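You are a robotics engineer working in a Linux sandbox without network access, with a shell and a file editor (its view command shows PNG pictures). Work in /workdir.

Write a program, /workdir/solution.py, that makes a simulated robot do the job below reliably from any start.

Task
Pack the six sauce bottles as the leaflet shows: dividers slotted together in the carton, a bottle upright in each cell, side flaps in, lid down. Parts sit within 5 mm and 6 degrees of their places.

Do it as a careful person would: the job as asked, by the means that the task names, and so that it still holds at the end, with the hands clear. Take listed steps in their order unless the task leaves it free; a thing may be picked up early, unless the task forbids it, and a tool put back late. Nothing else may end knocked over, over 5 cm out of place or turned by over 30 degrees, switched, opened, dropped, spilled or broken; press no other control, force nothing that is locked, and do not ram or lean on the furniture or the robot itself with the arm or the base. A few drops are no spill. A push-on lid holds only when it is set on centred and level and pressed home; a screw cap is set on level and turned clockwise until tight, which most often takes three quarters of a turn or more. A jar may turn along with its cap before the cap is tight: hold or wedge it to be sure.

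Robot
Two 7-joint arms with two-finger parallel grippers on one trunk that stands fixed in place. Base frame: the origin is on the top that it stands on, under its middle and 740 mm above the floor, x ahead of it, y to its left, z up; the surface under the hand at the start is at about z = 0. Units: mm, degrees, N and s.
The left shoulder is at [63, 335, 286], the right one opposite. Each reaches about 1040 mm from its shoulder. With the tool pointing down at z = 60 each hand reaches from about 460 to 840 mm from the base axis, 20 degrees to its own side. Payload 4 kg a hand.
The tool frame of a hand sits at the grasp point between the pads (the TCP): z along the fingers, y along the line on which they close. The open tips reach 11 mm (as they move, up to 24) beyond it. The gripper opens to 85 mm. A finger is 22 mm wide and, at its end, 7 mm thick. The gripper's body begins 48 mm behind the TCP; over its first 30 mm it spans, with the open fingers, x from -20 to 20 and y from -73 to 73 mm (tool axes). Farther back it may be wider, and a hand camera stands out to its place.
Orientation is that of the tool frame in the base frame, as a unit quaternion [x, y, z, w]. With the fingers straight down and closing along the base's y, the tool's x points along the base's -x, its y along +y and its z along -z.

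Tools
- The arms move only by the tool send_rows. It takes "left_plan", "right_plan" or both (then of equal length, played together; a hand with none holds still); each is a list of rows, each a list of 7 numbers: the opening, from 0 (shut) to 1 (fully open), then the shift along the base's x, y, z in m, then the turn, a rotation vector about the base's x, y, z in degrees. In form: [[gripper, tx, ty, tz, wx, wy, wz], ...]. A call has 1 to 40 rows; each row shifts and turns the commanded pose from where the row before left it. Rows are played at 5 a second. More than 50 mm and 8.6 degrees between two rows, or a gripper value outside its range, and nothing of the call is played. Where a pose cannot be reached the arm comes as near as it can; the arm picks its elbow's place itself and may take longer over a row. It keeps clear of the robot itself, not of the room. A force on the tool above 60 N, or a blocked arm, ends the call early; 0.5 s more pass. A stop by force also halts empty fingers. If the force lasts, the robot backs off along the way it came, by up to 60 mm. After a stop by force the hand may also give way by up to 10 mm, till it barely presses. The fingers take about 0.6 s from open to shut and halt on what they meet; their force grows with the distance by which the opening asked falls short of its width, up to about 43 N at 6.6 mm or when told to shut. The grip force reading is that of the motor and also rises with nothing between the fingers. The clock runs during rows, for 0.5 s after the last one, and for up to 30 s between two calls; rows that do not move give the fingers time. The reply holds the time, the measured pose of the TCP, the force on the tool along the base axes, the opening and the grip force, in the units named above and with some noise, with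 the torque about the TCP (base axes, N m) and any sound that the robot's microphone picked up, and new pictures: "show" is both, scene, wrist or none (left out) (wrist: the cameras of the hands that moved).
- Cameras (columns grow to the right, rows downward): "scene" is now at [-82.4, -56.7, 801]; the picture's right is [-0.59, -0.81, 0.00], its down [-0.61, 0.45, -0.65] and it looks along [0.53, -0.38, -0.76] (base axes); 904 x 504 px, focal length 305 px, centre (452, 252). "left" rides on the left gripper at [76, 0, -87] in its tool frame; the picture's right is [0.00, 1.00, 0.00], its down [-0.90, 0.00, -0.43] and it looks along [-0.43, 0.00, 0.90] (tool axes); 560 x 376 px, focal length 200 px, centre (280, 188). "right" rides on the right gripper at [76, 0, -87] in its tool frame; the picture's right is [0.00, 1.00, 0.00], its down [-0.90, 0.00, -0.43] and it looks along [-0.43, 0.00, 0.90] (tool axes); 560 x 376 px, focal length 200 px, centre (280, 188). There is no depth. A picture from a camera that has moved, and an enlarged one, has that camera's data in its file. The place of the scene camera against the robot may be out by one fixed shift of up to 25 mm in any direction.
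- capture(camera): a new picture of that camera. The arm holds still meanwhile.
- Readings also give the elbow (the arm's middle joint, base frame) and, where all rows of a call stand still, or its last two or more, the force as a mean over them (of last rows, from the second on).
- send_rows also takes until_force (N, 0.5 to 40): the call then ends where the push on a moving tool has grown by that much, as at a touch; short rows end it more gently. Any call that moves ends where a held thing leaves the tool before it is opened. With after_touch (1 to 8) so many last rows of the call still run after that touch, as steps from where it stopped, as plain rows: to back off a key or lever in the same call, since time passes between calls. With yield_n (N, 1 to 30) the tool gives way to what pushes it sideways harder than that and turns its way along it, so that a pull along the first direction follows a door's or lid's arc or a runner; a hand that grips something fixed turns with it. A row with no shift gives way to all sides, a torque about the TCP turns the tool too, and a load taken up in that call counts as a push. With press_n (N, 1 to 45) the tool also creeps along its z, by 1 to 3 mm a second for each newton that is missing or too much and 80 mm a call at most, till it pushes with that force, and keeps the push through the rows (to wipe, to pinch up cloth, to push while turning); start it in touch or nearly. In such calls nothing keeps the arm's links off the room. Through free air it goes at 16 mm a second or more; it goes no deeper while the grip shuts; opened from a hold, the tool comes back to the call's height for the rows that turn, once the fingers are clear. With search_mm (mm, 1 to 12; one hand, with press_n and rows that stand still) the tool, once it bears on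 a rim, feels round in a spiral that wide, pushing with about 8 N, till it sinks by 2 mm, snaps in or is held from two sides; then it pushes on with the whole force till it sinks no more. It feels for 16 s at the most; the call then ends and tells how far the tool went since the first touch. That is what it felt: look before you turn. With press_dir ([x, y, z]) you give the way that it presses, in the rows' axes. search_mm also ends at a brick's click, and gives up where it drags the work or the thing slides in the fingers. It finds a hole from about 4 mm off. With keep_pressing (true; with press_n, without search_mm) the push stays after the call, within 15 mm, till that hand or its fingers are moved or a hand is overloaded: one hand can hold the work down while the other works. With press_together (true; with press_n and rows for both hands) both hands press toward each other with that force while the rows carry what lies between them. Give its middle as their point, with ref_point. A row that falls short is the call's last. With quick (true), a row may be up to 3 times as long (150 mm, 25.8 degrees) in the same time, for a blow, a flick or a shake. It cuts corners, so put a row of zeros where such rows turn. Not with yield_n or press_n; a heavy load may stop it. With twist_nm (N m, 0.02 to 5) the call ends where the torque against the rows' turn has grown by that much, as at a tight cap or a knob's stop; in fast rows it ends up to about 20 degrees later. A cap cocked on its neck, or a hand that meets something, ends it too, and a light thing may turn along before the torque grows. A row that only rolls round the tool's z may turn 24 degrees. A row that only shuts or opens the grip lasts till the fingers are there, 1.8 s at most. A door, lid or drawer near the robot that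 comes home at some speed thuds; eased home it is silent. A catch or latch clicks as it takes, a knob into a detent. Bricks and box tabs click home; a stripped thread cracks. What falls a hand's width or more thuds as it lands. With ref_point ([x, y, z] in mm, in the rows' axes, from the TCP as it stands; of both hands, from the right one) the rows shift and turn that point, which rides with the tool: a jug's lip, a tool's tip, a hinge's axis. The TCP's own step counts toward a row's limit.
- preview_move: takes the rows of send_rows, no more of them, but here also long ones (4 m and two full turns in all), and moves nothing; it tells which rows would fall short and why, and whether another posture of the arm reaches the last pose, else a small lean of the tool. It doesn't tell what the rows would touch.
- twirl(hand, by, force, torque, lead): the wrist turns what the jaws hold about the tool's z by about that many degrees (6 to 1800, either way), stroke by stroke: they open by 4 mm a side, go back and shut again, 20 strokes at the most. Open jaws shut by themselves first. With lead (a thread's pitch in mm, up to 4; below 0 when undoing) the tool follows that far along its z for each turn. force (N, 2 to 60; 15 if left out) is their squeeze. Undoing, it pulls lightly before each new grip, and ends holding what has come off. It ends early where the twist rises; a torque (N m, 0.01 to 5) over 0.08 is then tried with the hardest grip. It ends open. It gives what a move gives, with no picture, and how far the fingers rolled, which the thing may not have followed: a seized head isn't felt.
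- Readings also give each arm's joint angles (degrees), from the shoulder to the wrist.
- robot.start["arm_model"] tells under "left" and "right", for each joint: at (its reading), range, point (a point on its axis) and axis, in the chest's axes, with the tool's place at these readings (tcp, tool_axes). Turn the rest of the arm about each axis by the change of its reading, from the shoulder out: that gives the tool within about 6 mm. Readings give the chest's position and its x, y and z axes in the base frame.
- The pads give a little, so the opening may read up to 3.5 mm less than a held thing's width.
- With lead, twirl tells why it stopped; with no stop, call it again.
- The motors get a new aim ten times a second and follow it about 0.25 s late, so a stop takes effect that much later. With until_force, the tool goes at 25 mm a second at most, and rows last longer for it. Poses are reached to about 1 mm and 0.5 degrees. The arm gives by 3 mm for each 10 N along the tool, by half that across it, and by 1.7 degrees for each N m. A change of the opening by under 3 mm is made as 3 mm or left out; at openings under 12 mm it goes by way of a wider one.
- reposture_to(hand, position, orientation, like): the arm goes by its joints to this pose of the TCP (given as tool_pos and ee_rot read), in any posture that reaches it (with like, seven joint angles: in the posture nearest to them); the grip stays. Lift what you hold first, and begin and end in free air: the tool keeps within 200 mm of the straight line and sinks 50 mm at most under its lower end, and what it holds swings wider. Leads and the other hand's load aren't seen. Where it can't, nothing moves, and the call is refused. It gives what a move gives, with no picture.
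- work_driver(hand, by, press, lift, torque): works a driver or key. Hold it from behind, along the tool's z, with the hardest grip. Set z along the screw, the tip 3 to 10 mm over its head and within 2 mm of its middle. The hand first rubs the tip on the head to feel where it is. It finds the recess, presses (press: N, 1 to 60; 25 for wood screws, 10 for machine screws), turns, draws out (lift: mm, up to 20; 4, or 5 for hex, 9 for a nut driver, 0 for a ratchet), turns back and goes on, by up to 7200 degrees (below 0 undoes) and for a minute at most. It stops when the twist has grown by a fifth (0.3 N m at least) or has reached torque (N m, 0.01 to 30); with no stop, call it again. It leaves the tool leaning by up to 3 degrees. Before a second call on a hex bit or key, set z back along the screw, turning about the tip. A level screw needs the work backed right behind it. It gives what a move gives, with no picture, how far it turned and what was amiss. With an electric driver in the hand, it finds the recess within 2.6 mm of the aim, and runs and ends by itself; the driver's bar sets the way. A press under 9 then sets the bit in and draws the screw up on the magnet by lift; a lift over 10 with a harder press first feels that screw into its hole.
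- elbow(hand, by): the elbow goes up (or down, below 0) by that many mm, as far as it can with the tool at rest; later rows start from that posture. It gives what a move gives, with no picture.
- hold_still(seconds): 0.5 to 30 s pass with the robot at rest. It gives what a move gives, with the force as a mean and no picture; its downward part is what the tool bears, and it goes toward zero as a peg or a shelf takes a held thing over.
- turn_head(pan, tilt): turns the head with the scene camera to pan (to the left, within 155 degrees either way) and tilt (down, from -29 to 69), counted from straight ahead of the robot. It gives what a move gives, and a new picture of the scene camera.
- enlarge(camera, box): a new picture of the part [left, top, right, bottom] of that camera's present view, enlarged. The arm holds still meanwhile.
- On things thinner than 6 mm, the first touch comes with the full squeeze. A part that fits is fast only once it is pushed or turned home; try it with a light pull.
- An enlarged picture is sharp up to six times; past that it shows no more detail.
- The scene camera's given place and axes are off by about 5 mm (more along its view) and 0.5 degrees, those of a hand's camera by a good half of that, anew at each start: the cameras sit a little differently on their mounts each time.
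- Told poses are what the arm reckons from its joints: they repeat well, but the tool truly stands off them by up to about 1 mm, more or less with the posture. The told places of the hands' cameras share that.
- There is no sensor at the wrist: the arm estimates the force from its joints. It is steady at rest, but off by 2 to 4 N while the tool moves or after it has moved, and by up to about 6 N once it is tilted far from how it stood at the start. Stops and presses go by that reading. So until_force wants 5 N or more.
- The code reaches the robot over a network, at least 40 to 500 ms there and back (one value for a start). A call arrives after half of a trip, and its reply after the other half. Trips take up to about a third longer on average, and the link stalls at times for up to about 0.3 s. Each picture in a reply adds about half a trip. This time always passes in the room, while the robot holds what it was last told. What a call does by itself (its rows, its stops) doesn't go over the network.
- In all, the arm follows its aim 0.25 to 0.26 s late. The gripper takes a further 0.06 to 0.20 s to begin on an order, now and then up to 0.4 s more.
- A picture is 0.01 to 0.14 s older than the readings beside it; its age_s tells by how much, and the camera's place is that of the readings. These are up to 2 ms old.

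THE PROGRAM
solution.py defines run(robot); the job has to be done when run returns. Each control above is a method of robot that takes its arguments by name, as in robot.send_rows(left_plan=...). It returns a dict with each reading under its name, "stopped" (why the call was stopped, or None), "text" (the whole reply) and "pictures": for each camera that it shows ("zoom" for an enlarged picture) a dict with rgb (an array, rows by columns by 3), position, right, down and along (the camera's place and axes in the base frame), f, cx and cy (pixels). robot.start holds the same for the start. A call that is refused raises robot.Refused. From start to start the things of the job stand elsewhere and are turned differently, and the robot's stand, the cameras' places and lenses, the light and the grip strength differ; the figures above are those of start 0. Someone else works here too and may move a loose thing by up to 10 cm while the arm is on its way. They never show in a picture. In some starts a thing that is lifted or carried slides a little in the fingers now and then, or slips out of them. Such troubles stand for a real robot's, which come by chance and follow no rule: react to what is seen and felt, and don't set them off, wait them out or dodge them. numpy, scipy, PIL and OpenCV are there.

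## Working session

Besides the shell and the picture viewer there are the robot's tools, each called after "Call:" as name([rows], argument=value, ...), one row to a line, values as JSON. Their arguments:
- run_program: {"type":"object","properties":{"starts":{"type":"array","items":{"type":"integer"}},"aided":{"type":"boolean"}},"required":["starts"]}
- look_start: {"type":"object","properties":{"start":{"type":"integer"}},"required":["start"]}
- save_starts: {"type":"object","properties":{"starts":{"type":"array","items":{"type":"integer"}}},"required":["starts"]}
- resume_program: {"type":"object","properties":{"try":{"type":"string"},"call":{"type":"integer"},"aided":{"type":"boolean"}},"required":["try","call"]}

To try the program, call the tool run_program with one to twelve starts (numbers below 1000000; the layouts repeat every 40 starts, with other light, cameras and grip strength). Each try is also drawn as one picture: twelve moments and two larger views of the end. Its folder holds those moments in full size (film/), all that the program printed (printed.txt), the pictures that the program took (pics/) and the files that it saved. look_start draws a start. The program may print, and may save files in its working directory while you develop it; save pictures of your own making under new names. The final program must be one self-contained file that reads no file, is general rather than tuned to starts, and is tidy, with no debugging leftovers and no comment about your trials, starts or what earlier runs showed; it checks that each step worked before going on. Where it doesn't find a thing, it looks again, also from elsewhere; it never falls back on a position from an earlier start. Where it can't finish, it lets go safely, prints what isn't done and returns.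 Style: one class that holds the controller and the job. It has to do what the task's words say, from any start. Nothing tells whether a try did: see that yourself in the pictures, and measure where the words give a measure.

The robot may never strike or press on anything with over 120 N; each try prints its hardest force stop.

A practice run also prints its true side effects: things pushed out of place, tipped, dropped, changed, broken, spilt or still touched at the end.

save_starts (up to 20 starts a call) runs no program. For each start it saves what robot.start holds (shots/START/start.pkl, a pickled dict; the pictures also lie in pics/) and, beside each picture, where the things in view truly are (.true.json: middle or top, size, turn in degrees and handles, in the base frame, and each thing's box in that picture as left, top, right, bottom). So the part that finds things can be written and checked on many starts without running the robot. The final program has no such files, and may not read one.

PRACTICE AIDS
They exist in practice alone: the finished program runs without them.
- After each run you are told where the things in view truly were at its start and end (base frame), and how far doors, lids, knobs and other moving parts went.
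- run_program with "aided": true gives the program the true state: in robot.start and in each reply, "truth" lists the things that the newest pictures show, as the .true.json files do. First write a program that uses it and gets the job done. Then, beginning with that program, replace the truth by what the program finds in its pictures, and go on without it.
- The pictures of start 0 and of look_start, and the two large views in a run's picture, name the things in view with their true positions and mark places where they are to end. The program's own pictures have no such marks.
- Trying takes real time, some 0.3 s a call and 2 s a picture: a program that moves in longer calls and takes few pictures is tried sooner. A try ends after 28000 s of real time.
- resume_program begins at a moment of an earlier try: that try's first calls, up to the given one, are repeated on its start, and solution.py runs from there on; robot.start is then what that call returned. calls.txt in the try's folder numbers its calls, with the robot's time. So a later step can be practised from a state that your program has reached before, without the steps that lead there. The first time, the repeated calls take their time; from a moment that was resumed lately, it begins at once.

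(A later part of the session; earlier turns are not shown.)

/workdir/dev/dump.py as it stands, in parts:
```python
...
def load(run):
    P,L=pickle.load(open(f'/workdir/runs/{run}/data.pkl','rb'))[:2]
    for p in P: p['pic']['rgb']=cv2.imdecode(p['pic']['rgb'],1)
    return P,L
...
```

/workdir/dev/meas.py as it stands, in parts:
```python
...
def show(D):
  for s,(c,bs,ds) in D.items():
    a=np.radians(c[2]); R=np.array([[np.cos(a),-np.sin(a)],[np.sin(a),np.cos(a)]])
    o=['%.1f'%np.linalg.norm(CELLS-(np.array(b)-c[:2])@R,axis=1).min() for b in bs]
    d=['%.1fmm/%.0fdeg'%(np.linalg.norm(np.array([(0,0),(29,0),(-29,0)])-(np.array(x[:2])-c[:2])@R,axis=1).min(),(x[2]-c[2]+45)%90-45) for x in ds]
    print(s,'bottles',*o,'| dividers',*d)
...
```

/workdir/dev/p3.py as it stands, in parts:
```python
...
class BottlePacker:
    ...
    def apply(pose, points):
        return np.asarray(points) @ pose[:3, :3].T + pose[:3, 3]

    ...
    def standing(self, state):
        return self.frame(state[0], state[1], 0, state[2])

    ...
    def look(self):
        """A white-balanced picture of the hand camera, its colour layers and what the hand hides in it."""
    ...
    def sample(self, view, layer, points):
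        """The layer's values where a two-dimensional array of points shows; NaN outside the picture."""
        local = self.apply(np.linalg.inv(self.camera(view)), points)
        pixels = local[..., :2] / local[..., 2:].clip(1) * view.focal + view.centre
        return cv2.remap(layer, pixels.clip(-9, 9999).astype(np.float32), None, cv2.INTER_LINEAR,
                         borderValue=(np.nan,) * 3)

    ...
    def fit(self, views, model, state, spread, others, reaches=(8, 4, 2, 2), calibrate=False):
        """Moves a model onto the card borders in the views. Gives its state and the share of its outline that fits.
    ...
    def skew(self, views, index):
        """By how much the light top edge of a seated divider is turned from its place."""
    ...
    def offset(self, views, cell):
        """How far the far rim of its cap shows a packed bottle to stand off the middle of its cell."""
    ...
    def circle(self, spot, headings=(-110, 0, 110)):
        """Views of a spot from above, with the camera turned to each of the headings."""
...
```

View /workdir/runs/041_start409/film.png

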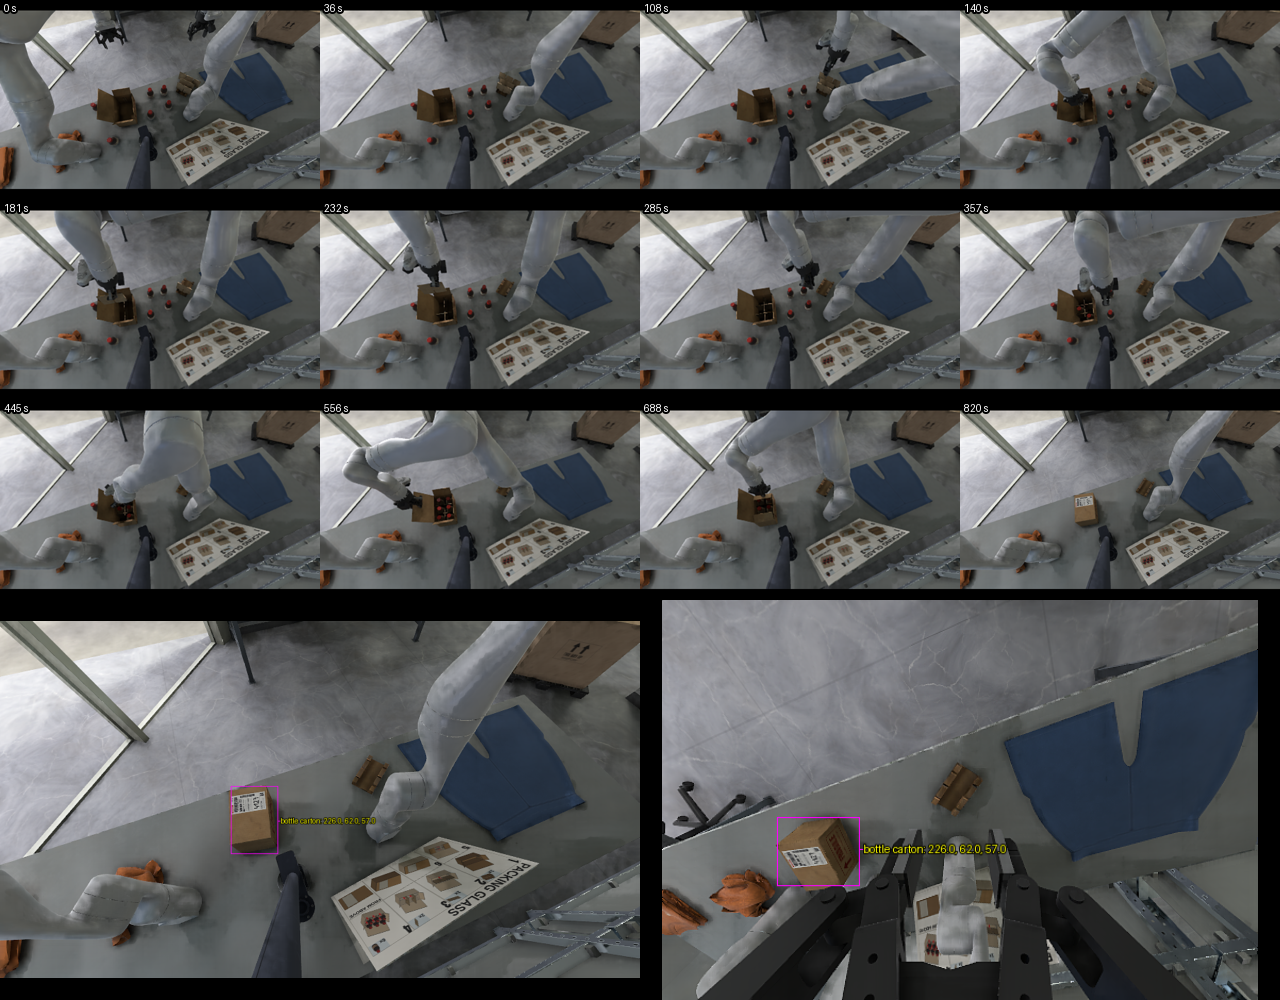

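```bash
cd /workdir/dev; cat > contents.py <<'E'
import sys,glob,json,numpy as np,cv2
from scipy.spatial.transform import Rotation
import p3
END={400:(353,-522,83),401:(341,-538,69),402:(312,-531,79),403:(241,-503,93),404:(323,-416,100),405:(459,-471,178),406:(383,-384,-101),407:(473,-495,28),408:(345,-456,22),409:(226,62,-11),410:(265,-385,-99),411:(318,-326,83)}
class R:
    def capture(s,camera): return {'pictures':{'right':s.pic}}
def go(run,END):
  tiles=[]
  for s,c in END.items():
    fs=sorted(glob.glob(f'/workdir/runs/{run}_start{s}/pics/*_right.png'),key=lambda f:int(f.split('/')[-1].split('_')[0]))[-14:-11]
    b=p3.BottlePacker.__new__(p3.BottlePacker); b.robot=R(); b.load=None; b.mount=np.zeros(6); views=[]
    for f in fs:
        p=json.load(open(f[:-3]+'json')); p['rgb']=cv2.imread(f)[...,::-1].copy(); b.robot.pic=p
        C=np.eye(4); C[:3]=np.transpose([p[k] for k in('right','down','along','position')])
        M=np.eye(4); M[:3]=np.transpose([[0,1,0],[-.903,0,-.43],[-.43,0,.903],[76,0,-87]]); T=C@np.linalg.inv(M)
        b.reading=dict(right_tool_pos=T[:3,3],right_ee_rot=Rotation.from_matrix(T[:3,:3]).as_quat(),right_width=34); views.append(b.look())
    b.carton,q=b.fit(views,b.carton_boxes,np.r_[c,112,118,118.],p3.CARTON_SPREAD,[],(12,8,4,2,2),True)
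    print(s,'fit %.2f'%q,'bottles',*['%.1f'%np.linalg.norm(b.offset(views,k)) for k in p3.CELLS],'skews',b.skew(views,1),b.skew(views,2))
    k=1.6; g=np.mgrid[-100:100:1/k,-72:72:1/k,107:108].T[0]
    im=np.nan_to_num(b.sample(views[1],views[1].rgb,b.apply(b.standing(b.carton),g)))
    im=(255*(im/np.percentile(im,99.5)).clip(0,1)**.7).astype(np.uint8)[...,::-1].copy()
    for x,y in p3.CELLS: cv2.circle(im,(int((x+100)*k),int((y+72)*k)),int((12.5+5)*k),(0,255,0),1)
    cv2.putText(im,str(s),(4,16),0,.6,(255,255,0),2); tiles.append(im)
  while len(tiles)%4: tiles.append(tiles[0]*0)
  cv2.imwrite(f'contents_{run}.png',np.vstack([np.hstack(tiles[i:i+4]) for i in range(0,len(tiles),4)]))
if __name__=='__main__': go('041',END)
E
python contents.py
```

```text
400 fit 0.86 bottles 1.1 2.9 1.6 0.5 1.1 1.8 skews 1 -1
401 fit 0.91 bottles 1.1 0.5 1.4 1.0 1.1 1.0 skews 0 0
402 fit 0.88 bottles 1.6 1.1 1.0 0.7 1.1 1.1 skews 1 -1
403 fit 0.86 bottles 1.1 1.8 1.8 0.0 1.5 1.8 skews 0 0
404 fit 0.95 bottles 0.7 0.7 1.1 2.1 1.0 1.6 skews 0 0
405 fit 0.96 bottles 0.7 2.1 0.7 1.8 0.5 1.6 skews 0 0
406 fit 0.88 bottles 1.1 2.5 1.1 1.6 1.1 1.5 skews 1 0
407 fit 0.93 bottles 0.0 1.8 1.1 1.1 1.1 0.7 skews 1 -1
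408 fit 0.98 bottles 0.5 0.7 2.5 1.1 0.5 1.4 skews 1 -1
409 fit 0.98 bottles 2.1 0.5 0.7 1.4 0.7 0.5 skews 1 0
410 fit 0.92 bottles 1.0 0.7 0.5 1.6 2.5 1.5 skews 0 1
411 fit 0.96 bottles 2.1 2.5 0.7 1.1 1.1 1.1 skews 1 0
```

View /workdir/dev/contents_041.png

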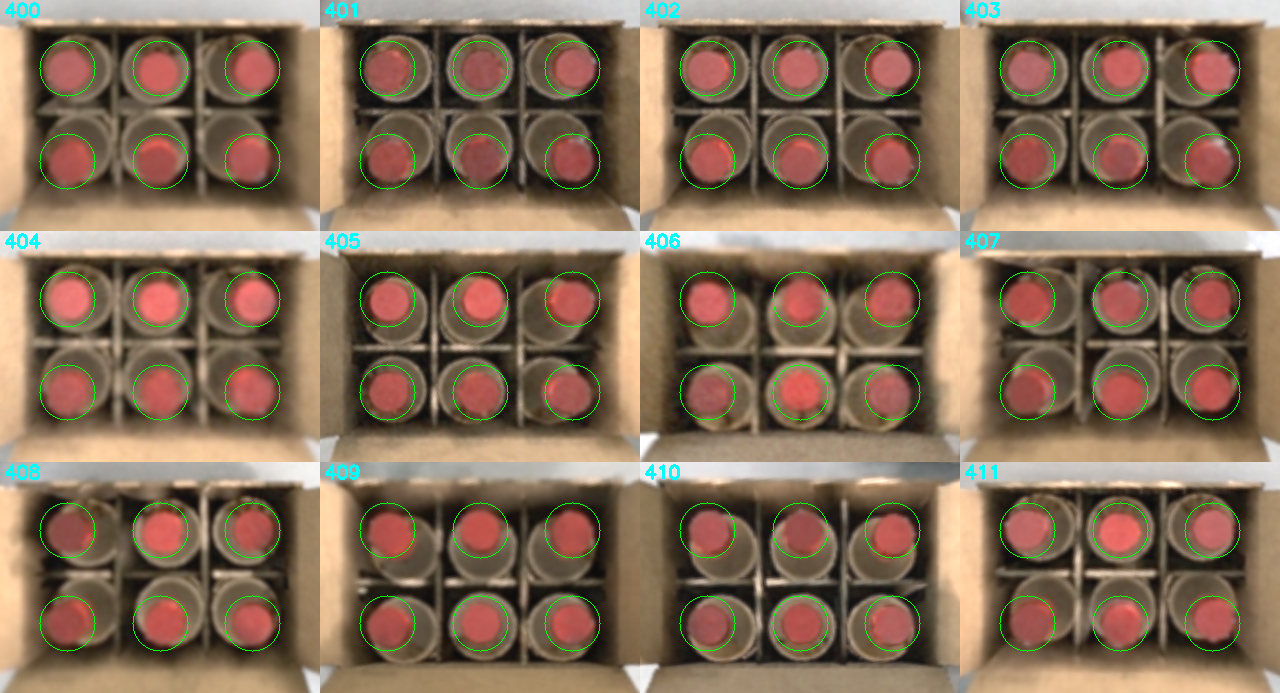

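View /workdir/runs/041_start402/film.png

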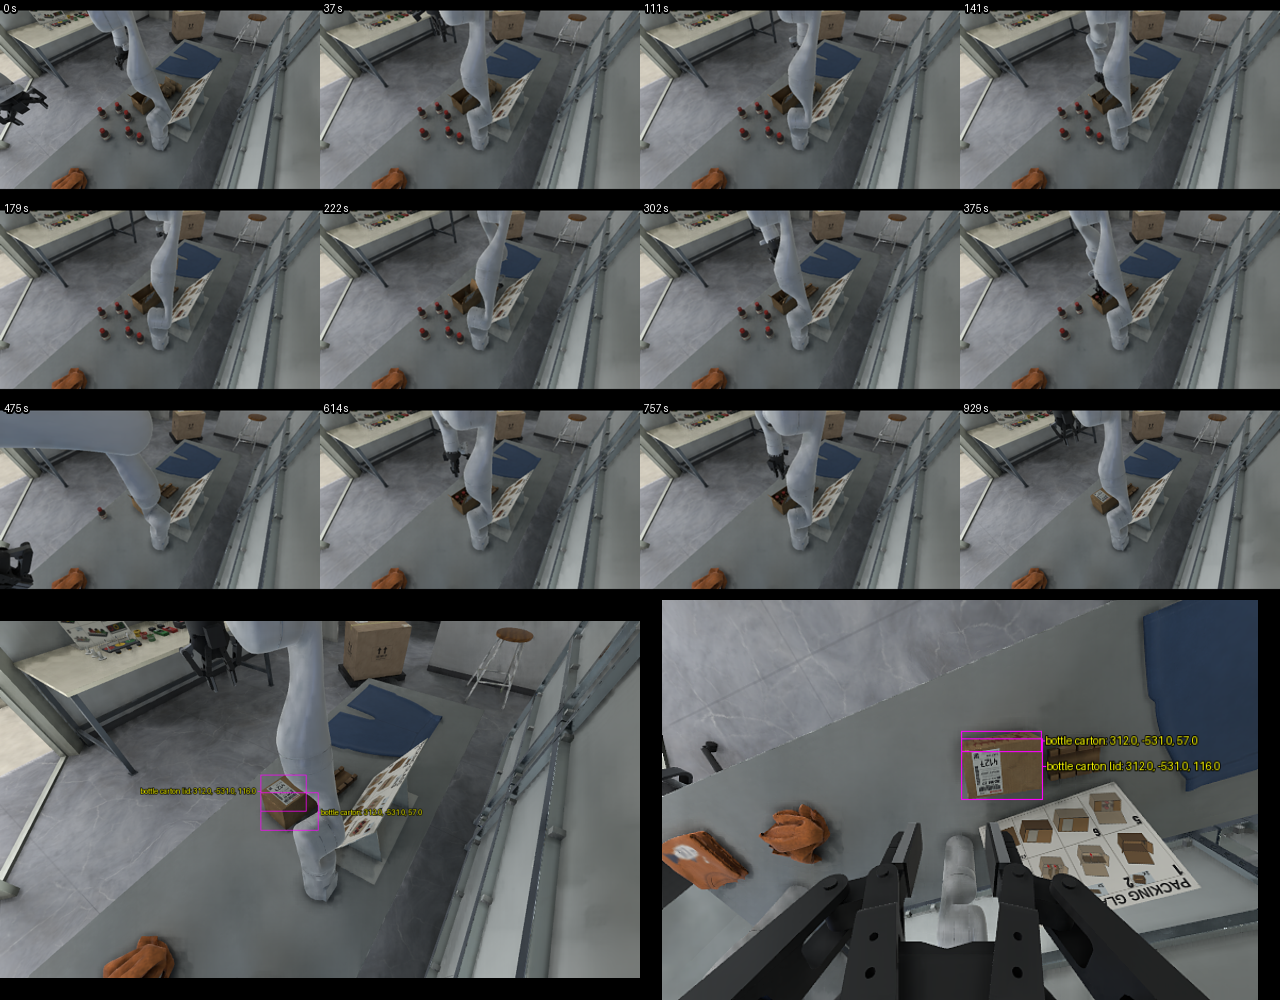

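```bash
cd /workdir/runs/041_start402; awk '$4=="capture"{printf "%s:%s ",$1,$2}' calls.txt | cut -c1-900; echo; ls pics | grep png | tr '\n' ' ' | sed 's/_right.png//g' | cut -c1-500
```

```text
6:25.1 9:28.6 12:31.8 15:35.3 18:38.6 21:42.0 24:64.1 27:72.0 30:80.0 33:111.9 36:116.1 39:119.5 41:121.7 49:134.7 51:136.3 54:141.2 61:160.6 64:164.5 67:167.7 69:169.8 77:181.6 79:183.2 82:188.4 91:209.9 94:213.6 97:216.5 99:218.7 107:233.8 109:235.4 112:240.8 119:259.0 122:267.0 125:274.9 126:275.1 129:287.4 131:289.3 139:302.2 141:303.8 146:315.3 149:319.3 151:321.2 159:335.4 161:337.0 166:348.3 169:352.6 171:354.5 179:366.1 181:367.7 186:379.3 189:384.2 191:386.2 199:401.0 201:402.7 206:414.0 209:425.0 211:427.0 219:440.9 221:442.6 226:454.1 229:461.7 231:463.6 239:476.5 242:479.9 245:483.1 248:486.5 251:489.9 254:493.2 257:514.5 260:522.5 263:530.4 266:550.1 269:558.0 272:566.0 273:566.1 276:575.9 278:577.8 286:590.6 288:592.2 293:604.0 296:615.0 299:622.8 302:630.8 303:631.0 306:645.2 348:758.0 351:765.1 354:774.2 363:797.3 366:805.0 375:829.1 378:835.0 421:915.0 424:922.1 

000_left.png 000 000_scene.png 008 011 015 018 022 025 029 033 037 041 044 048 050 060 062 066 075 078 081 084 093 095 099 110 113 116 118 127 130 133 141 145 148 149 153 155 164 166 171 175 177 186 188 193 196 199 207 209 215 218 220 229 231 236 240 242 250 252 258 261 263 272 275 278 281 284 287 291 294 297 301 304 307 308 311 314 322 324 329 333 336 339 340 343 389 392 395 405 408 417 420 465 468 
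```

Call:
run_program(starts=[412,413,414,415,416,417,418,419,420,421,422,423])

```text
start 412: the program ran to its end; ended at 824 s after 378 calls; force stops 0; side effects: none; picture: runs/042_start412/film.png
truly, at the start (base frame, mm): bottle carton middle [255.0, -555.0, 57.0], turned 90.0 degrees; long divider middle [295.0, -817.0, 50.0], turned 167.0 degrees; short divider middle [306.0, -773.0, 50.0], turned 167.0 degrees; short divider middle [316.0, -729.0, 50.0], turned 167.0 degrees; sauce bottle middle [345.0, -309.0, 52.0], turned 175.0 degrees; sauce bottle middle [485.0, -436.0, 52.0], turned -124.0 degrees; sauce bottle middle [373.0, -141.0, 52.0], turned 86.0 degrees; sauce bottle middle [47.0, -225.0, 52.0], turned 3.0 degrees; sauce bottle middle [262.0, -299.0, 52.0], turned -15.0 degrees; sauce bottle middle [247.0, -392.0, 52.0], turned 155.0 degrees; bottle carton lid middle [175.0, -555.0, 169.0], turned to 112.0 degrees (shut 0.0, open 170.0); bottle carton first side flap middle [254.0, -653.0, 132.0], turned to 118.0 degrees (shut 0.0, open 170.0); bottle carton second side flap middle [255.0, -458.0, 132.0], turned to 118.0 degrees (shut 0.0, open 170.0); leaflet middle [-16.0, -663.0, 133.0], turned 91.0 degrees; divider rest middle [306.0, -773.0, 12.0], turned 77.0 degrees; orange t-shirt middle [290.0, 136.0, 28.0], its own corners (two of the hem, then the upper outer ends) [[353.0, 118.0, 2.0], [324.0, 205.0, 2.0], [294.0, 232.0, 1.0], [334.0, 54.0, 1.0]], the middle of its top edge [190.0, 157.0, 2.0], 20% lying open
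truly, at the end (base frame, mm): bottle carton middle [260.0, -557.0, 57.0], turned 90.0 degrees; sauce bottle middle [290.0, -615.0, 55.0], turned 55.0 degrees; sauce bottle middle [231.0, -613.0, 55.0], turned -168.0 degrees; sauce bottle middle [231.0, -500.0, 55.0], turned 100.0 degrees; sauce bottle middle [289.0, -556.0, 55.0], turned -60.0 degrees; sauce bottle middle [287.0, -500.0, 55.0], turned -175.0 degrees; bottle carton second side flap middle [260.0, -492.0, 112.0], turned to 0.5 degrees (shut 0.0, open 170.0); bottle carton lid middle [260.0, -557.0, 116.0], turned to 0.0 degrees (shut 0.0, open 170.0)
truly, parts that move: bottle carton lid turns from 0 (shut) to 170 (open) degrees: 112 at the start, -0 to 134.9 on the way, 0 at the end; bottle carton first side flap turns from 0 (shut) to 170 (open) degrees: 118 at the start, 0.5 to 118.9 on the way, 0.5 at the end; bottle carton second side flap turns from 0 (shut) to 170 (open) degrees: 118 at the start, 0.1 to 118.9 on the way, 0.5 at the end
The bottles are packed, the side flaps are in and the lid is down.

start 413: the program ran to its end; ended at 833 s after 374 calls; force stops 0; side effects: none; picture: runs/042_start413/film.png
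truly, at the start (base frame, mm): bottle carton middle [389.0, -528.0, 57.0], turned 84.0 degrees; long divider middle [391.0, -760.0, 50.0], turned -157.0 degrees; short divider middle [373.0, -719.0, 50.0], turned -157.0 degrees; short divider middle [355.0, -678.0, 50.0], turned -157.0 degrees; sauce bottle middle [520.0, -579.0, 52.0], turned 151.0 degrees; sauce bottle middle [539.0, -342.0, 52.0], turned 150.0 degrees; sauce bottle middle [285.0, -269.0, 52.0], turned -59.0 degrees; sauce bottle middle [403.0, -257.0, 52.0], turned 175.0 degrees; sauce bottle middle [540.0, -191.0, 52.0], turned -72.0 degrees; sauce bottle middle [175.0, -365.0, 52.0], turned -74.0 degrees; leaflet middle [120.0, -713.0, 133.0], turned 77.0 degrees; bottle carton lid middle [309.0, -521.0, 169.0], turned to 112.0 degrees (shut 0.0, open 170.0); bottle carton first side flap middle [380.0, -625.0, 132.0], turned to 118.0 degrees (shut 0.0, open 170.0); bottle carton second side flap middle [398.0, -431.0, 132.0], turned to 118.0 degrees (shut 0.0, open 170.0); divider rest middle [373.0, -719.0, 12.0], turned 113.0 degrees; orange t-shirt middle [340.0, 86.0, 28.0], its own corners (two of the hem, then the upper outer ends) [[403.0, 68.0, 2.0], [374.0, 155.0, 2.0], [344.0, 182.0, 1.0], [384.0, 4.0, 1.0]], the middle of its top edge [240.0, 107.0, 2.0], 20% lying open
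truly, at the end (base frame, mm): bottle carton middle [399.0, -531.0, 57.0], turned 85.0 degrees; sauce bottle middle [364.0, -585.0, 55.0], turned 132.0 degrees; sauce bottle middle [423.0, -592.0, 55.0], turned -156.0 degrees; sauce bottle middle [432.0, -473.0, 55.0], turned -139.0 degrees; sauce bottle middle [426.0, -535.0, 55.0], turned 155.0 degrees; sauce bottle middle [375.0, -471.0, 55.0], turned -33.0 degrees; bottle carton second side flap middle [405.0, -466.0, 112.0], turned to 0.5 degrees (shut 0.0, open 170.0); bottle carton lid middle [399.0, -531.0, 116.0], turned to 0.0 degrees (shut 0.0, open 170.0)
truly, parts that move: bottle carton lid turns from 0 (shut) to 170 (open) degrees: 112 at the start, -0 to 134.4 on the way, 0 at the end; bottle carton first side flap turns from 0 (shut) to 170 (open) degrees: 118 at the start, 0.5 to 119 on the way, 0.5 at the end; bottle carton second side flap turns from 0 (shut) to 170 (open) degrees: 118 at the start, 0.3 to 119 on the way, 0.5 at the end
The bottles are packed, the side flaps are in and the lid is down.

start 414: the program ran to its end; ended at 799 s after 382 calls; force stops 0; side effects: none; picture: runs/042_start414/film.png
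truly, at the start (base frame, mm): bottle carton middle [424.0, -394.0, 57.0], turned 155.0 degrees; long divider middle [479.0, -640.0, 50.0], turned 169.0 degrees; short divider middle [487.0, -596.0, 50.0], turned 169.0 degrees; short divider middle [495.0, -552.0, 50.0], turned 169.0 degrees; sauce bottle middle [235.0, -27.0, 52.0], turned -93.0 degrees; sauce bottle middle [351.0, -54.0, 52.0], turned -126.0 degrees; sauce bottle middle [502.0, -246.0, 52.0], turned 11.0 degrees; sauce bottle middle [505.0, -73.0, 52.0], turned -5.0 degrees; sauce bottle middle [172.0, -257.0, 52.0], turned 100.0 degrees; sauce bottle middle [339.0, -227.0, 52.0], turned 6.0 degrees; bottle carton lid middle [391.0, -467.0, 169.0], turned to 112.0 degrees (shut 0.0, open 170.0); bottle carton first side flap middle [513.0, -435.0, 132.0], turned to 118.0 degrees (shut 0.0, open 170.0); divider rest middle [487.0, -596.0, 12.0], turned 79.0 degrees; bottle carton second side flap middle [336.0, -353.0, 132.0], turned to 118.0 degrees (shut 0.0, open 170.0); leaflet middle [61.0, -617.0, 133.0], turned 92.0 degrees
truly, at the end (base frame, mm): bottle carton middle [427.0, -392.0, 57.0], turned 156.0 degrees; short divider middle [454.0, -404.0, 45.0], turned -113.0 degrees; short divider middle [402.0, -380.0, 45.0], turned -114.0 degrees; sauce bottle middle [385.0, -342.0, 55.0], turned -147.0 degrees; sauce bottle middle [440.0, -367.0, 55.0], turned -105.0 degrees; sauce bottle middle [470.0, -443.0, 55.0], turned 1.0 degrees; sauce bottle middle [362.0, -396.0, 55.0], turned 87.0 degrees; sauce bottle middle [493.0, -389.0, 55.0], turned -78.0 degrees; bottle carton lid middle [427.0, -392.0, 116.0], turned to 0.0 degrees (shut 0.0, open 170.0); bottle carton first side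 flap middle [486.0, -418.0, 112.0], turned to 0.5 degrees (shut 0.0, open 170.0); bottle carton second side flap middle [368.0, -365.0, 112.0], turned to 0.5 degrees (shut 0.0, open 170.0)
truly, parts that move: bottle carton lid turns from 0 (shut) to 170 (open) degrees: 112 at the start, -0 to 135.4 on the way, 0 at the end; bottle carton first side flap turns from 0 (shut) to 170 (open) degrees: 118 at the start, -0 to 118.7 on the way, 0.5 at the end; bottle carton second side flap turns from 0 (shut) to 170 (open) degrees: 118 at the start, 0.5 to 118.7 on the way, 0.5 at the end
The bottles are packed, the side flaps are in and the lid is down.

start 415: the program ran to its end; ended at 837 s after 379 calls; force stops 0; side effects: none; picture: runs/042_start415/film.png
truly, at the start (base frame, mm): bottle carton middle [446.0, -319.0, 57.0], turned 55.0 degrees; long divider middle [660.0, -425.0, 50.0], turned -149.0 degrees; short divider middle [637.0, -387.0, 50.0], turned -149.0 degrees; short divider middle [613.0, -348.0, 50.0], turned -149.0 degrees; sauce bottle middle [211.0, -265.0, 52.0], turned -109.0 degrees; sauce bottle middle [410.0, -107.0, 52.0], turned -178.0 degrees; sauce bottle middle [206.0, 123.0, 52.0], turned 94.0 degrees; sauce bottle middle [301.0, 31.0, 52.0], turned 140.0 degrees; sauce bottle middle [158.0, 4.0, 52.0], turned -118.0 degrees; sauce bottle middle [162.0, -137.0, 52.0], turned 103.0 degrees; bottle carton first side flap middle [391.0, -400.0, 132.0], turned to 118.0 degrees (shut 0.0, open 170.0); bottle carton lid middle [381.0, -274.0, 169.0], turned to 112.0 degrees (shut 0.0, open 170.0); leaflet middle [406.0, -632.0, 133.0], turned 145.0 degrees; bottle carton second side flap middle [502.0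, -239.0, 132.0], turned to 118.0 degrees (shut 0.0, open 170.0); divider rest middle [637.0, -387.0, 12.0], turned 121.0 degrees
truly, at the end (base frame, mm): bottle carton middle [451.0, -320.0, 57.0], turned 55.0 degrees; long divider middle [451.0, -320.0, 45.0], turned -124.0 degrees; short divider middle [435.0, -344.0, 45.0], turned 147.0 degrees; short divider middle [467.0, -296.0, 45.0], turned 146.0 degrees; sauce bottle middle [427.0, -304.0, 55.0], turned -143.0 degrees; sauce bottle middle [508.0, -289.0, 55.0], turned -152.0 degrees; sauce bottle middle [396.0, -351.0, 55.0], turned -163.0 degrees; bottle carton first side flap middle [414.0, -373.0, 112.0], turned to 0.5 degrees (shut 0.0, open 170.0); bottle carton lid middle [451.0, -320.0, 116.0], turned to 0.0 degrees (shut 0.0, open 170.0); bottle carton second side flap middle [487.0, -267.0, 112.0], turned to 0.5 degrees (shut 0.0, open 170.0); leaflet middle [406.0, -632.0, 133.0], turned 145.0 degrees
truly, parts that move: bottle carton first side flap turns from 0 (shut) to 170 (open) degrees: 118 at the start, 0.5 to 119 on the way, 0.5 at the end; bottle carton lid turns from 0 (shut) to 170 (open) degrees: 112 at the start, -0 to 135.1 on the way, 0 at the end; bottle carton second side flap turns from 0 (shut) to 170 (open) degrees: 118 at the start, 0.5 to 119 on the way, 0.5 at the end
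The bottles are packed, the side flaps are in and the lid is down.

start 416: the program ran to its end; ended at 932 s after 375 calls; force stops 0; side effects: none; picture: runs/042_start416/film.png
truly, at the start (base frame, mm): bottle carton middle [447.0, -572.0, 57.0], turned -110.0 degrees; long divider middle [473.0, -808.0, 50.0], turned 179.0 degrees; short divider middle [474.0, -763.0, 50.0], turned 179.0 degrees; short divider middle [474.0, -718.0, 50.0], turned 179.0 degrees; sauce bottle middle [339.0, -407.0, 52.0], turned 151.0 degrees; sauce bottle middle [388.0, -211.0, 52.0], turned -66.0 degrees; sauce bottle middle [536.0, -352.0, 52.0], turned 126.0 degrees; sauce bottle middle [297.0, -291.0, 52.0], turned 145.0 degrees; sauce bottle middle [166.0, -327.0, 52.0], turned -167.0 degrees; sauce bottle middle [431.0, -396.0, 52.0], turned 157.0 degrees; bottle carton first side flap middle [480.0, -480.0, 132.0], turned to 118.0 degrees (shut 0.0, open 170.0); bottle carton lid middle [523.0, -599.0, 169.0], turned to 112.0 degrees (shut 0.0, open 170.0); bottle carton second side flap middle [414.0, -663.0, 132.0], turned to 118.0 degrees (shut 0.0, open 170.0); orange t-shirt middle [340.0, 86.0, 28.0], its own corners (two of the hem, then the upper outer ends) [[403.0, 68.0, 2.0], [374.0, 155.0, 2.0], [344.0, 182.0, 1.0], [384.0, 4.0, 1.0]], the middle of its top edge [240.0, 107.0, 2.0], 20% lying open; leaflet middle [94.0, -674.0, 133.0], turned 99.0 degrees
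truly, at the end (base frame, mm): bottle carton middle [459.0, -536.0, 57.0], turned -110.0 degrees; sauce bottle middle [412.0, -581.0, 55.0], turned 86.0 degrees; sauce bottle middle [431.0, -527.0, 55.0], turned -102.0 degrees; sauce bottle middle [465.0, -600.0, 55.0], turned 121.0 degrees; sauce bottle middle [451.0, -473.0, 55.0], turned 170.0 degrees; sauce bottle middle [507.0, -493.0, 55.0], turned -104.0 degrees; bottle carton first side flap middle [482.0, -476.0, 112.0], turned to 0.5 degrees (shut 0.0, open 170.0); bottle carton lid middle [459.0, -536.0, 116.0], turned to 0.0 degrees (shut 0.0, open 170.0)
truly, parts that move: bottle carton first side flap turns from 0 (shut) to 170 (open) degrees: 118 at the start, -0 to 118.7 on the way, 0.5 at the end; bottle carton lid turns from 0 (shut) to 170 (open) degrees: 112 at the start, -0 to 135.3 on the way, 0 at the end; bottle carton second side flap turns from 0 (shut) to 170 (open) degrees: 118 at the start, 0.5 to 118.6 on the way, 0.5 at the end
The bottles are packed, the side flaps are in and the lid is down.

start 417: the program ran to its end; ended at 875 s after 378 calls; force stops 0; side effects: none; picture: runs/042_start417/film.png
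truly, at the start (base frame, mm): bottle carton middle [246.0, -376.0, 57.0], turned -85.0 degrees; long divider middle [283.0, -640.0, 50.0], turned -150.0 degrees; short divider middle [261.0, -601.0, 50.0], turned -150.0 degrees; short divider middle [239.0, -562.0, 50.0], turned -150.0 degrees; sauce bottle middle [398.0, -464.0, 52.0], turned -122.0 degrees; sauce bottle middle [409.0, -42.0, 52.0], turned 62.0 degrees; sauce bottle middle [424.0, -372.0, 52.0], turned -145.0 degrees; sauce bottle middle [499.0, -174.0, 52.0], turned -14.0 degrees; sauce bottle middle [313.0, -195.0, 52.0], turned -152.0 degrees; sauce bottle middle [419.0, -296.0, 52.0], turned -1.0 degrees; bottle carton second side flap middle [254.0, -473.0, 132.0], turned to 118.0 degrees (shut 0.0, open 170.0); leaflet middle [-2.0, -647.0, 133.0], turned 96.0 degrees; divider rest middle [261.0, -601.0, 12.0], turned 120.0 degrees; bottle carton lid middle [325.0, -369.0, 169.0], turned to 112.0 degrees (shut 0.0, open 170.0); bottle carton first side flap middle [237.0, -279.0, 132.0], turned to 118.0 degrees (shut 0.0, open 170.0)
truly, at the end (base frame, mm): bottle carton middle [231.0, -377.0, 57.0], turned -89.0 degrees; long divider middle [231.0, -376.0, 45.0], turned 91.0 degrees; sauce bottle middle [202.0, -319.0, 55.0], turned -106.0 degrees; sauce bottle middle [262.0, -433.0, 55.0], turned -28.0 degrees; sauce bottle middle [203.0, -435.0, 55.0], turned -159.0 degrees; sauce bottle middle [261.0, -320.0, 55.0], turned 107.0 degrees; sauce bottle middle [261.0, -376.0, 55.0], turned -1.0 degrees; sauce bottle middle [203.0, -377.0, 55.0], turned -30.0 degrees; bottle carton second side flap middle [232.0, -442.0, 112.0], turned to 0.5 degrees (shut 0.0, open 170.0); bottle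 carton lid middle [231.0, -377.0, 116.0], turned to 0.0 degrees (shut 0.0, open 170.0)
truly, parts that move: bottle carton second side flap turns from 0 (shut) to 170 (open) degrees: 118 at the start, 0.3 to 121.7 on the way, 0.5 at the end; bottle carton lid turns from 0 (shut) to 170 (open) degrees: 112 at the start, -0 to 134.6 on the way, 0 at the end; bottle carton first side flap turns from 0 (shut) to 170 (open) degrees: 118 at the start, 0.5 to 123.7 on the way, 0.5 at the end
The bottles are packed, the side flaps are in and the lid is down.

start 418: the program ran to its end; ended at 1209 s after 546 calls; force stops 0; side effects: none; picture: runs/042_start418/film.png
truly, at the start (base frame, mm): bottle carton middle [282.0, -130.0, 57.0], turned 73.0 degrees; long divider middle [270.0, -392.0, 50.0], turned -155.0 degrees; short divider middle [251.0, -352.0, 50.0], turned -155.0 degrees; short divider middle [232.0, -311.0, 50.0], turned -155.0 degrees; sauce bottle middle [74.0, 217.0, 52.0], turned -5.0 degrees; sauce bottle middle [339.0, 138.0, 52.0], turned -120.0 degrees; sauce bottle middle [204.0, 286.0, 52.0], turned -53.0 degrees; sauce bottle middle [245.0, 24.0, 52.0], turned -61.0 degrees; sauce bottle middle [135.0, -49.0, 52.0], turned -86.0 degrees; sauce bottle middle [192.0, 143.0, 52.0], turned -35.0 degrees; bottle carton first side flap middle [253.0, -223.0, 132.0], turned to 118.0 degrees (shut 0.0, open 170.0); bottle carton second side flap middle [311.0, -37.0, 132.0], turned to 118.0 degrees (shut 0.0, open 170.0); bottle carton lid middle [206.0, -107.0, 169.0], turned to 112.0 degrees (shut 0.0, open 170.0); divider rest middle [251.0, -352.0, 12.0], turned 115.0 degrees
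truly, at the end (base frame, mm): bottle carton middle [295.0, -135.0, 57.0], turned 71.0 degrees; sauce bottle middle [322.0, -144.0, 55.0], turned -153.0 degrees
truly, parts that move: bottle carton first side flap turns from 0 (shut) to 170 (open) degrees: 118 at the start, 0.5 to 118.9 on the way, 0.5 at the end; bottle carton second side flap turns from 0 (shut) to 170 (open) degrees: 118 at the start, -0 to 118.9 on the way, 0.5 at the end; bottle carton lid turns from 0 (shut) to 170 (open) degrees: 112 at the start, -0 to 134.8 on the way, 0 at the end
Setback: a part slipped out of the fingers
Setback: the fingers met something above a part
Setback: the fingers met something above a part
The bottles are packed, the side flaps are in and the lid is down.

start 419: the program ran to its end; ended at 1105 s after 411 calls; force stops 0; side effects: none; picture: runs/042_start419/film.png
truly, at the start (base frame, mm): bottle carton middle [205.0, -195.0, 57.0], turned -72.0 degrees; long divider middle [254.0, -454.0, 50.0], turned -153.0 degrees; short divider middle [233.0, -414.0, 50.0], turned -153.0 degrees; short divider middle [213.0, -374.0, 50.0], turned -153.0 degrees; sauce bottle middle [274.0, 67.0, 52.0], turned 124.0 degrees; sauce bottle middle [409.0, 5.0, 52.0], turned 150.0 degrees; sauce bottle middle [80.0, 182.0, 52.0], turned -112.0 degrees; sauce bottle middle [286.0, 168.0, 52.0], turned 111.0 degrees; sauce bottle middle [372.0, -186.0, 52.0], turned -10.0 degrees; sauce bottle middle [158.0, 37.0, 52.0], turned -120.0 degrees; bottle carton lid middle [281.0, -171.0, 169.0], turned to 112.0 degrees (shut 0.0, open 170.0); bottle carton second side flap middle [235.0, -288.0, 132.0], turned to 118.0 degrees (shut 0.0, open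 170.0); divider rest middle [233.0, -414.0, 12.0], turned 117.0 degrees; bottle carton first side flap middle [176.0, -103.0, 132.0], turned to 118.0 degrees (shut 0.0, open 170.0)
truly, at the end (base frame, mm): bottle carton middle [219.0, -179.0, 57.0], turned -78.0 degrees; long divider middle [219.0, -179.0, 45.0], turned -78.0 degrees; short divider middle [214.0, -151.0, 45.0], turned -167.0 degrees; short divider middle [225.0, -207.0, 45.0], turned -168.0 degrees; sauce bottle middle [206.0, -242.0, 55.0], turned -134.0 degrees; sauce bottle middle [191.0, -184.0, 55.0], turned 58.0 degrees; sauce bottle middle [236.0, -117.0, 55.0], turned 108.0 degrees; sauce bottle middle [182.0, -127.0, 55.0], turned -103.0 degrees
truly, parts that move: bottle carton lid turns from 0 (shut) to 170 (open) degrees: 112 at the start, -0 to 134.9 on the way, 0 at the end; bottle carton second side flap turns from 0 (shut) to 170 (open) degrees: 118 at the start, 0.5 to 118.6 on the way, 0.5 at the end; bottle carton first side flap turns from 0 (shut) to 170 (open) degrees: 118 at the start, 0.3 to 118.5 on the way, 0.5 at the end
The bottles are packed, the side flaps are in and the lid is down.

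start 420: the program ran to its end; ended at 855 s after 378 calls; force stops 0; side effects: none; picture: runs/042_start420/film.png
truly, at the start (base frame, mm): bottle carton middle [243.0, -345.0, 57.0], turned -88.0 degrees; long divider middle [268.0, -678.0, 50.0], turned -146.0 degrees; short divider middle [242.0, -641.0, 50.0], turned -146.0 degrees; short divider middle [217.0, -603.0, 50.0], turned -146.0 degrees; sauce bottle middle [330.0, -485.0, 52.0], turned -73.0 degrees; sauce bottle middle [249.0, -135.0, 52.0], turned 161.0 degrees; sauce bottle middle [356.0, -154.0, 52.0], turned 107.0 degrees; sauce bottle middle [286.0, -20.0, 52.0], turned 164.0 degrees; sauce bottle middle [437.0, -284.0, 52.0], turned -8.0 degrees; sauce bottle middle [112.0, -151.0, 52.0], turned -48.0 degrees; leaflet middle [23.0, -624.0, 133.0], turned 87.0 degrees; bottle carton second side flap middle [246.0, -442.0, 132.0], turned to 118.0 degrees (shut 0.0, open 170.0); bottle carton first side flap middle [240.0, -248.0, 132.0], turned to 118.0 degrees (shut 0.0, open 170.0); bottle carton lid middle [323.0, -343.0, 169.0], turned to 112.0 degrees (shut 0.0, open 170.0); divider rest middle [242.0, -641.0, 12.0], turned 124.0 degrees
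truly, at the end (base frame, mm): bottle carton middle [229.0, -348.0, 57.0], turned -95.0 degrees; sauce bottle middle [196.0, -404.0, 55.0], turned 58.0 degrees; sauce bottle middle [202.0, -344.0, 55.0], turned 7.0 degrees; sauce bottle middle [259.0, -350.0, 55.0], turned -92.0 degrees; sauce bottle middle [263.0, -294.0, 55.0], turned 144.0 degrees; sauce bottle middle [255.0, -407.0, 55.0], turned -148.0 degrees; bottle carton lid middle [229.0, -348.0, 116.0], turned to 0.0 degrees (shut 0.0, open 170.0)
truly, parts that move: bottle carton second side flap turns from 0 (shut) to 170 (open) degrees: 118 at the start, 0.5 to 123.7 on the way, 0.5 at the end; bottle carton first side flap turns from 0 (shut) to 170 (open) degrees: 118 at the start, 0.5 to 123 on the way, 0.5 at the end; bottle carton lid turns from 0 (shut) to 170 (open) degrees: 112 at the start, -0 to 134.7 on the way, 0 at the end
The bottles are packed, the side flaps are in and the lid is down.

start 421: the program ran to its end; ended at 987 s after 456 calls; force stops 0; side effects: none; picture: runs/042_start421/film.png
truly, at the start (base frame, mm): bottle carton middle [309.0, -604.0, 57.0], turned -63.0 degrees; long divider middle [306.0, -861.0, 50.0], turned 161.0 degrees; short divider middle [321.0, -818.0, 50.0], turned 161.0 degrees; short divider middle [336.0, -776.0, 50.0], turned 161.0 degrees; sauce bottle middle [172.0, -216.0, 52.0], turned -135.0 degrees; sauce bottle middle [271.0, -401.0, 52.0], turned -82.0 degrees; sauce bottle middle [406.0, -365.0, 52.0], turned -52.0 degrees; sauce bottle middle [401.0, -169.0, 52.0], turned 130.0 degrees; sauce bottle middle [182.0, -377.0, 52.0], turned -22.0 degrees; sauce bottle middle [286.0, -326.0, 52.0],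 turned -170.0 degrees; leaflet middle [-15.0, -647.0, 133.0], turned 77.0 degrees; bottle carton second side flap middle [353.0, -690.0, 132.0], turned to 118.0 degrees (shut 0.0, open 170.0); divider rest middle [321.0, -818.0, 12.0], turned 71.0 degrees; bottle carton first side flap middle [264.0, -517.0, 132.0], turned to 118.0 degrees (shut 0.0, open 170.0); bottle carton lid middle [380.0, -567.0, 169.0], turned to 112.0 degrees (shut 0.0, open 170.0); orange t-shirt middle [240.0, 86.0, 28.0], its own corners (two of the hem, then the upper outer ends) [[303.0, 68.0, 2.0], [274.0, 155.0, 2.0], [244.0, 182.0, 1.0], [284.0, 4.0, 1.0]], the middle of its top edge [140.0, 107.0, 2.0], 20% lying open
truly, at the end (base frame, mm): bottle carton middle [307.0, -601.0, 57.0], turned -70.0 degrees; sauce bottle middle [300.0, -665.0, 55.0], turned -106.0 degrees; sauce bottle middle [316.0, -538.0, 55.0], turned 104.0 degrees; sauce bottle middle [354.0, -644.0, 55.0], turned 0.0 degrees; sauce bottle middle [279.0, -612.0, 55.0], turned 163.0 degrees; bottle carton lid middle [307.0, -601.0, 116.0], turned to 0.0 degrees (shut 0.0, open 170.0)
truly, parts that move: bottle carton second side flap turns from 0 (shut) to 170 (open) degrees: 118 at the start, 0.1 to 118.8 on the way, 0.5 at the end; bottle carton first side flap turns from 0 (shut) to 170 (open) degrees: 118 at the start, 0.5 to 118.8 on the way, 0.5 at the end; bottle carton lid turns from 0 (shut) to 170 (open) degrees: 112 at the start, -0 to 134.9 on the way, 0 at the end
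Setback: a part slipped out of the fingers
The bottles are packed, the side flaps are in and the lid is down.

start 422: the program ran to its end; ended at 1111 s after 475 calls; force stops 0; side effects: none; picture: runs/042_start422/film.png
truly, at the start (base frame, mm): bottle carton middle [424.0, -504.0, 57.0], turned -149.0 degrees; long divider middle [343.0, -738.0, 50.0], turned 157.0 degrees; short divider middle [361.0, -697.0, 50.0], turned 157.0 degrees; short divider middle [378.0, -655.0, 50.0], turned 157.0 degrees; sauce bottle middle [380.0, -314.0, 52.0], turned 77.0 degrees; sauce bottle middle [483.0, -82.0, 52.0], turned -92.0 degrees; sauce bottle middle [493.0, -277.0, 52.0], turned -111.0 degrees; sauce bottle middle [416.0, -202.0, 52.0], turned -88.0 degrees; sauce bottle middle [260.0, -233.0, 52.0], turned -110.0 degrees; sauce bottle middle [175.0, -62.0, 52.0], turned -34.0 degrees; bottle carton lid middle [465.0, -572.0, 169.0], turned to 112.0 degrees (shut 0.0, open 170.0); bottle carton second side flap middle [341.0, -554.0, 132.0], turned to 118.0 degrees (shut 0.0, open 170.0); bottle carton first side flap middle [508.0, -453.0, 132.0], turned to 118.0 degrees (shut 0.0, open 170.0); divider rest middle [361.0, -697.0, 12.0], turned 67.0 degrees; orange t-shirt middle [340.0, 186.0, 28.0], its own corners (two of the hem, then the upper outer ends) [[403.0, 168.0, 2.0], [374.0, 255.0, 2.0], [344.0, 282.0, 1.0], [384.0, 104.0, 1.0]], the middle of its top edge [240.0, 207.0, 2.0], 20% lying open; leaflet middle [89.0, -683.0, 133.0], turned 73.0 degrees
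truly, at the end (base frame, mm): bottle carton middle [456.0, -485.0, 57.0], turned -149.0 degrees; sauce bottle middle [520.0, -481.0, 55.0], turned -38.0 degrees; sauce bottle middle [421.0, -541.0, 55.0], turned -153.0 degrees; sauce bottle middle [391.0, -491.0, 55.0], turned -50.0 degrees; sauce bottle middle [440.0, -462.0, 55.0], turned -117.0 degrees; bottle carton lid middle [456.0, -485.0, 116.0], turned to 0.0 degrees (shut 0.0, open 170.0)
truly, parts that move: bottle carton lid turns from 0 (shut) to 170 (open) degrees: 112 at the start, -0 to 134.9 on the way, 0 at the end; bottle carton second side flap turns from 0 (shut) to 170 (open) degrees: 118 at the start, 0.1 to 119.3 on the way, 0.5 at the end; bottle carton first side flap turns from 0 (shut) to 170 (open) degrees: 118 at the start, 0.1 to 118.8 on the way, 0.5 at the end
Setback: a part slipped out of the fingers
The bottles are packed, the side flaps are in and the lid is down.

start 423: the program ran to its end; ended at 919 s after 377 calls; force stops 0; side effects: none; picture: runs/042_start423/film.png
truly, at the start (base frame, mm): bottle carton middle [350.0, -510.0, 57.0], turned -104.0 degrees; long divider middle [363.0, -829.0, 50.0], turned -176.0 degrees; short divider middle [360.0, -784.0, 50.0], turned -176.0 degrees; short divider middle [357.0, -739.0, 50.0], turned -176.0 degrees; sauce bottle middle [214.0, -470.0, 52.0], turned -95.0 degrees; sauce bottle middle [427.0, -201.0, 52.0], turned 46.0 degrees; sauce bottle middle [57.0, -146.0, 52.0], turned -66.0 degrees; sauce bottle middle [402.0, -367.0, 52.0], turned 1.0 degrees; sauce bottle middle [211.0, -380.0, 52.0], turned -147.0 degrees; sauce bottle middle [203.0, -133.0, 52.0], turned -14.0 degrees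; bottle carton second side flap middle [328.0, -604.0, 132.0], turned to 118.0 degrees (shut 0.0, open 170.0); leaflet middle [1.0, -635.0, 133.0], turned 78.0 degrees; bottle carton lid middle [428.0, -528.0, 169.0], turned to 112.0 degrees (shut 0.0, open 170.0); bottle carton first side flap middle [373.0, -415.0, 132.0], turned to 118.0 degrees (shut 0.0, open 170.0); divider rest middle [360.0, -784.0, 12.0], turned 94.0 degrees; orange t-shirt middle [240.0, 86.0, 28.0], its own corners (two of the hem, then the upper outer ends) [[303.0, 68.0, 2.0], [274.0, 155.0, 2.0], [244.0, 182.0, 1.0], [284.0, 4.0, 1.0]], the middle of its top edge [140.0, 107.0, 2.0], 20% lying open
truly, at the end (base frame, mm): bottle carton middle [343.0, -510.0, 57.0], turned -104.0 degrees; sauce bottle middle [384.0, -461.0, 55.0], turned 137.0 degrees; sauce bottle middle [358.0, -571.0, 55.0], turned 46.0 degrees; bottle carton lid middle [343.0, -510.0, 116.0], turned to 0.0 degrees (shut 0.0, open 170.0)
truly, parts that move: bottle carton second side flap turns from 0 (shut) to 170 (open) degrees: 118 at the start, -0 to 118.7 on the way, 0.5 at the end; bottle carton lid turns from 0 (shut) to 170 (open) degrees: 112 at the start, -0 to 134.6 on the way, 0 at the end; bottle carton first side flap turns from 0 (shut) to 170 (open) degrees: 118 at the start, 0.2 to 118.8 on the way, 0.5 at the end
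The bottles are packed, the side flaps are in and the lid is down.
```

```bash
cd /workdir/dev; python - <<'E'
import meas,contents
D={412:((260,-557,90),[(290,-615),(231,-613),(231,-500),(289,-556),(287,-500)],[]),
413:((399,-531,85),[(364,-585),(423,-592),(432,-473),(426,-535),(375,-471)],[]),
414:((427,-392,156),[(385,-342),(440,-367),(470,-443),(362,-396),(493,-389)],[(454,-404,-113),(402,-380,-114)]),
415:((451,-320,55),[(427,-304),(508,-289),(396,-351)],[(451,-320,-124),(435,-344,147),(467,-296,146)]),
416:((459,-536,-110),[(412,-581),(431,-527),(465,-600),(451,-473),(507,-493)],[]),
417:((231,-377,-89),[(202,-319),(262,-433),(203,-435),(261,-320),(261,-376),(203,-377)],[(231,-376,91)]),
418:((295,-135,71),[(322,-144)],[]),
419:((219,-179,-78),[(206,-242),(191,-184),(236,-117),(182,-127)],[(219,-179,-78),(214,-151,-167),(225,-207,-168)]),
420:((229,-348,-95),[(196,-404),(202,-344),(259,-350),(263,-294),(255,-407)],[]),
421:((307,-601,-70),[(300,-665),(316,-538),(354,-644),(279,-612)],[]),
422:((456,-485,-149),[(520,-481),(421,-541),(391,-491),(440,-462)],[]),
423:((343,-510,-104),[(384,-461),(358,-571)],[])}
meas.show(D); contents.go('042',{s:v[0] for s,v in D.items()})
E
ls ../runs/042_start418/pics | grep right.png | tr '\n' ' ' | sed 's/_right.png//g'
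```

```text
412 bottles 1.0 2.0 1.0 1.0 2.2 | dividers
413 bottles 1.6 0.7 2.9 2.4 0.3 | dividers
414 bottles 0.8 1.9 2.0 1.1 1.2 | dividers 0.5mm/1deg 1.5mm/0deg
415 bottles 0.7 0.1 2.0 | dividers 0.0mm/1deg 0.7mm/2deg 0.7mm/1deg
416 bottles 0.4 1.2 1.5 1.5 1.8 | dividers
417 bottles 1.1 1.8 0.5 2.5 1.1 1.1 | dividers 1.0mm/0deg
418 bottles 0.6 | dividers
419 bottles 3.3 1.1 1.0 3.7 | dividers 0.0mm/0deg 1.1mm/1deg 0.4mm/0deg
420 bottles 1.2 2.4 1.2 1.3 2.5 | dividers
421 bottles 0.6 2.1 1.6 1.3 | dividers
422 bottles 1.2 1.3 1.0 2.1 | dividers
423 bottles 1.2 2.5 | dividers
412 fit 0.86 bottles 1.6 1.8 1.1 0.5 2.2 1.1 skews 1 0
413 fit 0.90 bottles 1.0 0.5 0.7 1.5 2.7 1.4 skews 0 0
414 fit 0.88 bottles 2.5 1.4 2.8 1.8 0.7 1.5 skews 1 0
415 fit 0.95 bottles 2.2 1.4 0.5 0.7 1.0 1.6 skews 1 0
416 fit 0.90 bottles 0.7 1.6 1.1 1.5 1.1 1.4 skews 0 0
417 fit 0.93 bottles 2.1 2.5 2.1 0.7 0.0 1.1 skews 0 -1
418 fit 0.91 bottles 0.5 3.5 1.6 4.0 1.1 1.4 skews 2 0
419 fit 0.93 bottles 1.1 1.6 1.8 3.5 2.5 1.0 skews 0 0
420 fit 0.98 bottles 1.6 1.4 0.7 1.5 0.7 2.2 skews 1 0
421 fit 0.92 bottles 2.7 1.4 0.7 1.6 0.7 1.4 skews 1 2
422 fit 0.87 bottles 0.5 1.6 4.1 0.5 0.7 0.5 skews 1 0
423 fit 0.98 bottles 1.0 2.2 1.1 0.5 2.5 0.5 skews 0 0
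000 007 010 014 017 021 024 028 032 036 040 043 047 049 059 061 065 073 077 080 082 091 094 097 112 115 119 121 130 132 135 143 147 150 151 155 157 166 168 173 177 179 187 190 195 198 200 209 211 217 220 222 232 235 238 241 244 248 252 255 258 262 265 268 269 273 275 283 285 291 294 296 304 307 312 315 317 326 328 333 336 340 343 344 347 357 360 363 366 367 371 380 383 386 389 392 395 399 402 405 408 412 415 416 419 428 431 435 438 441 444 447 450 454 457 460 463 464 468 512 515 518 527 530 540 543 589 592 
```

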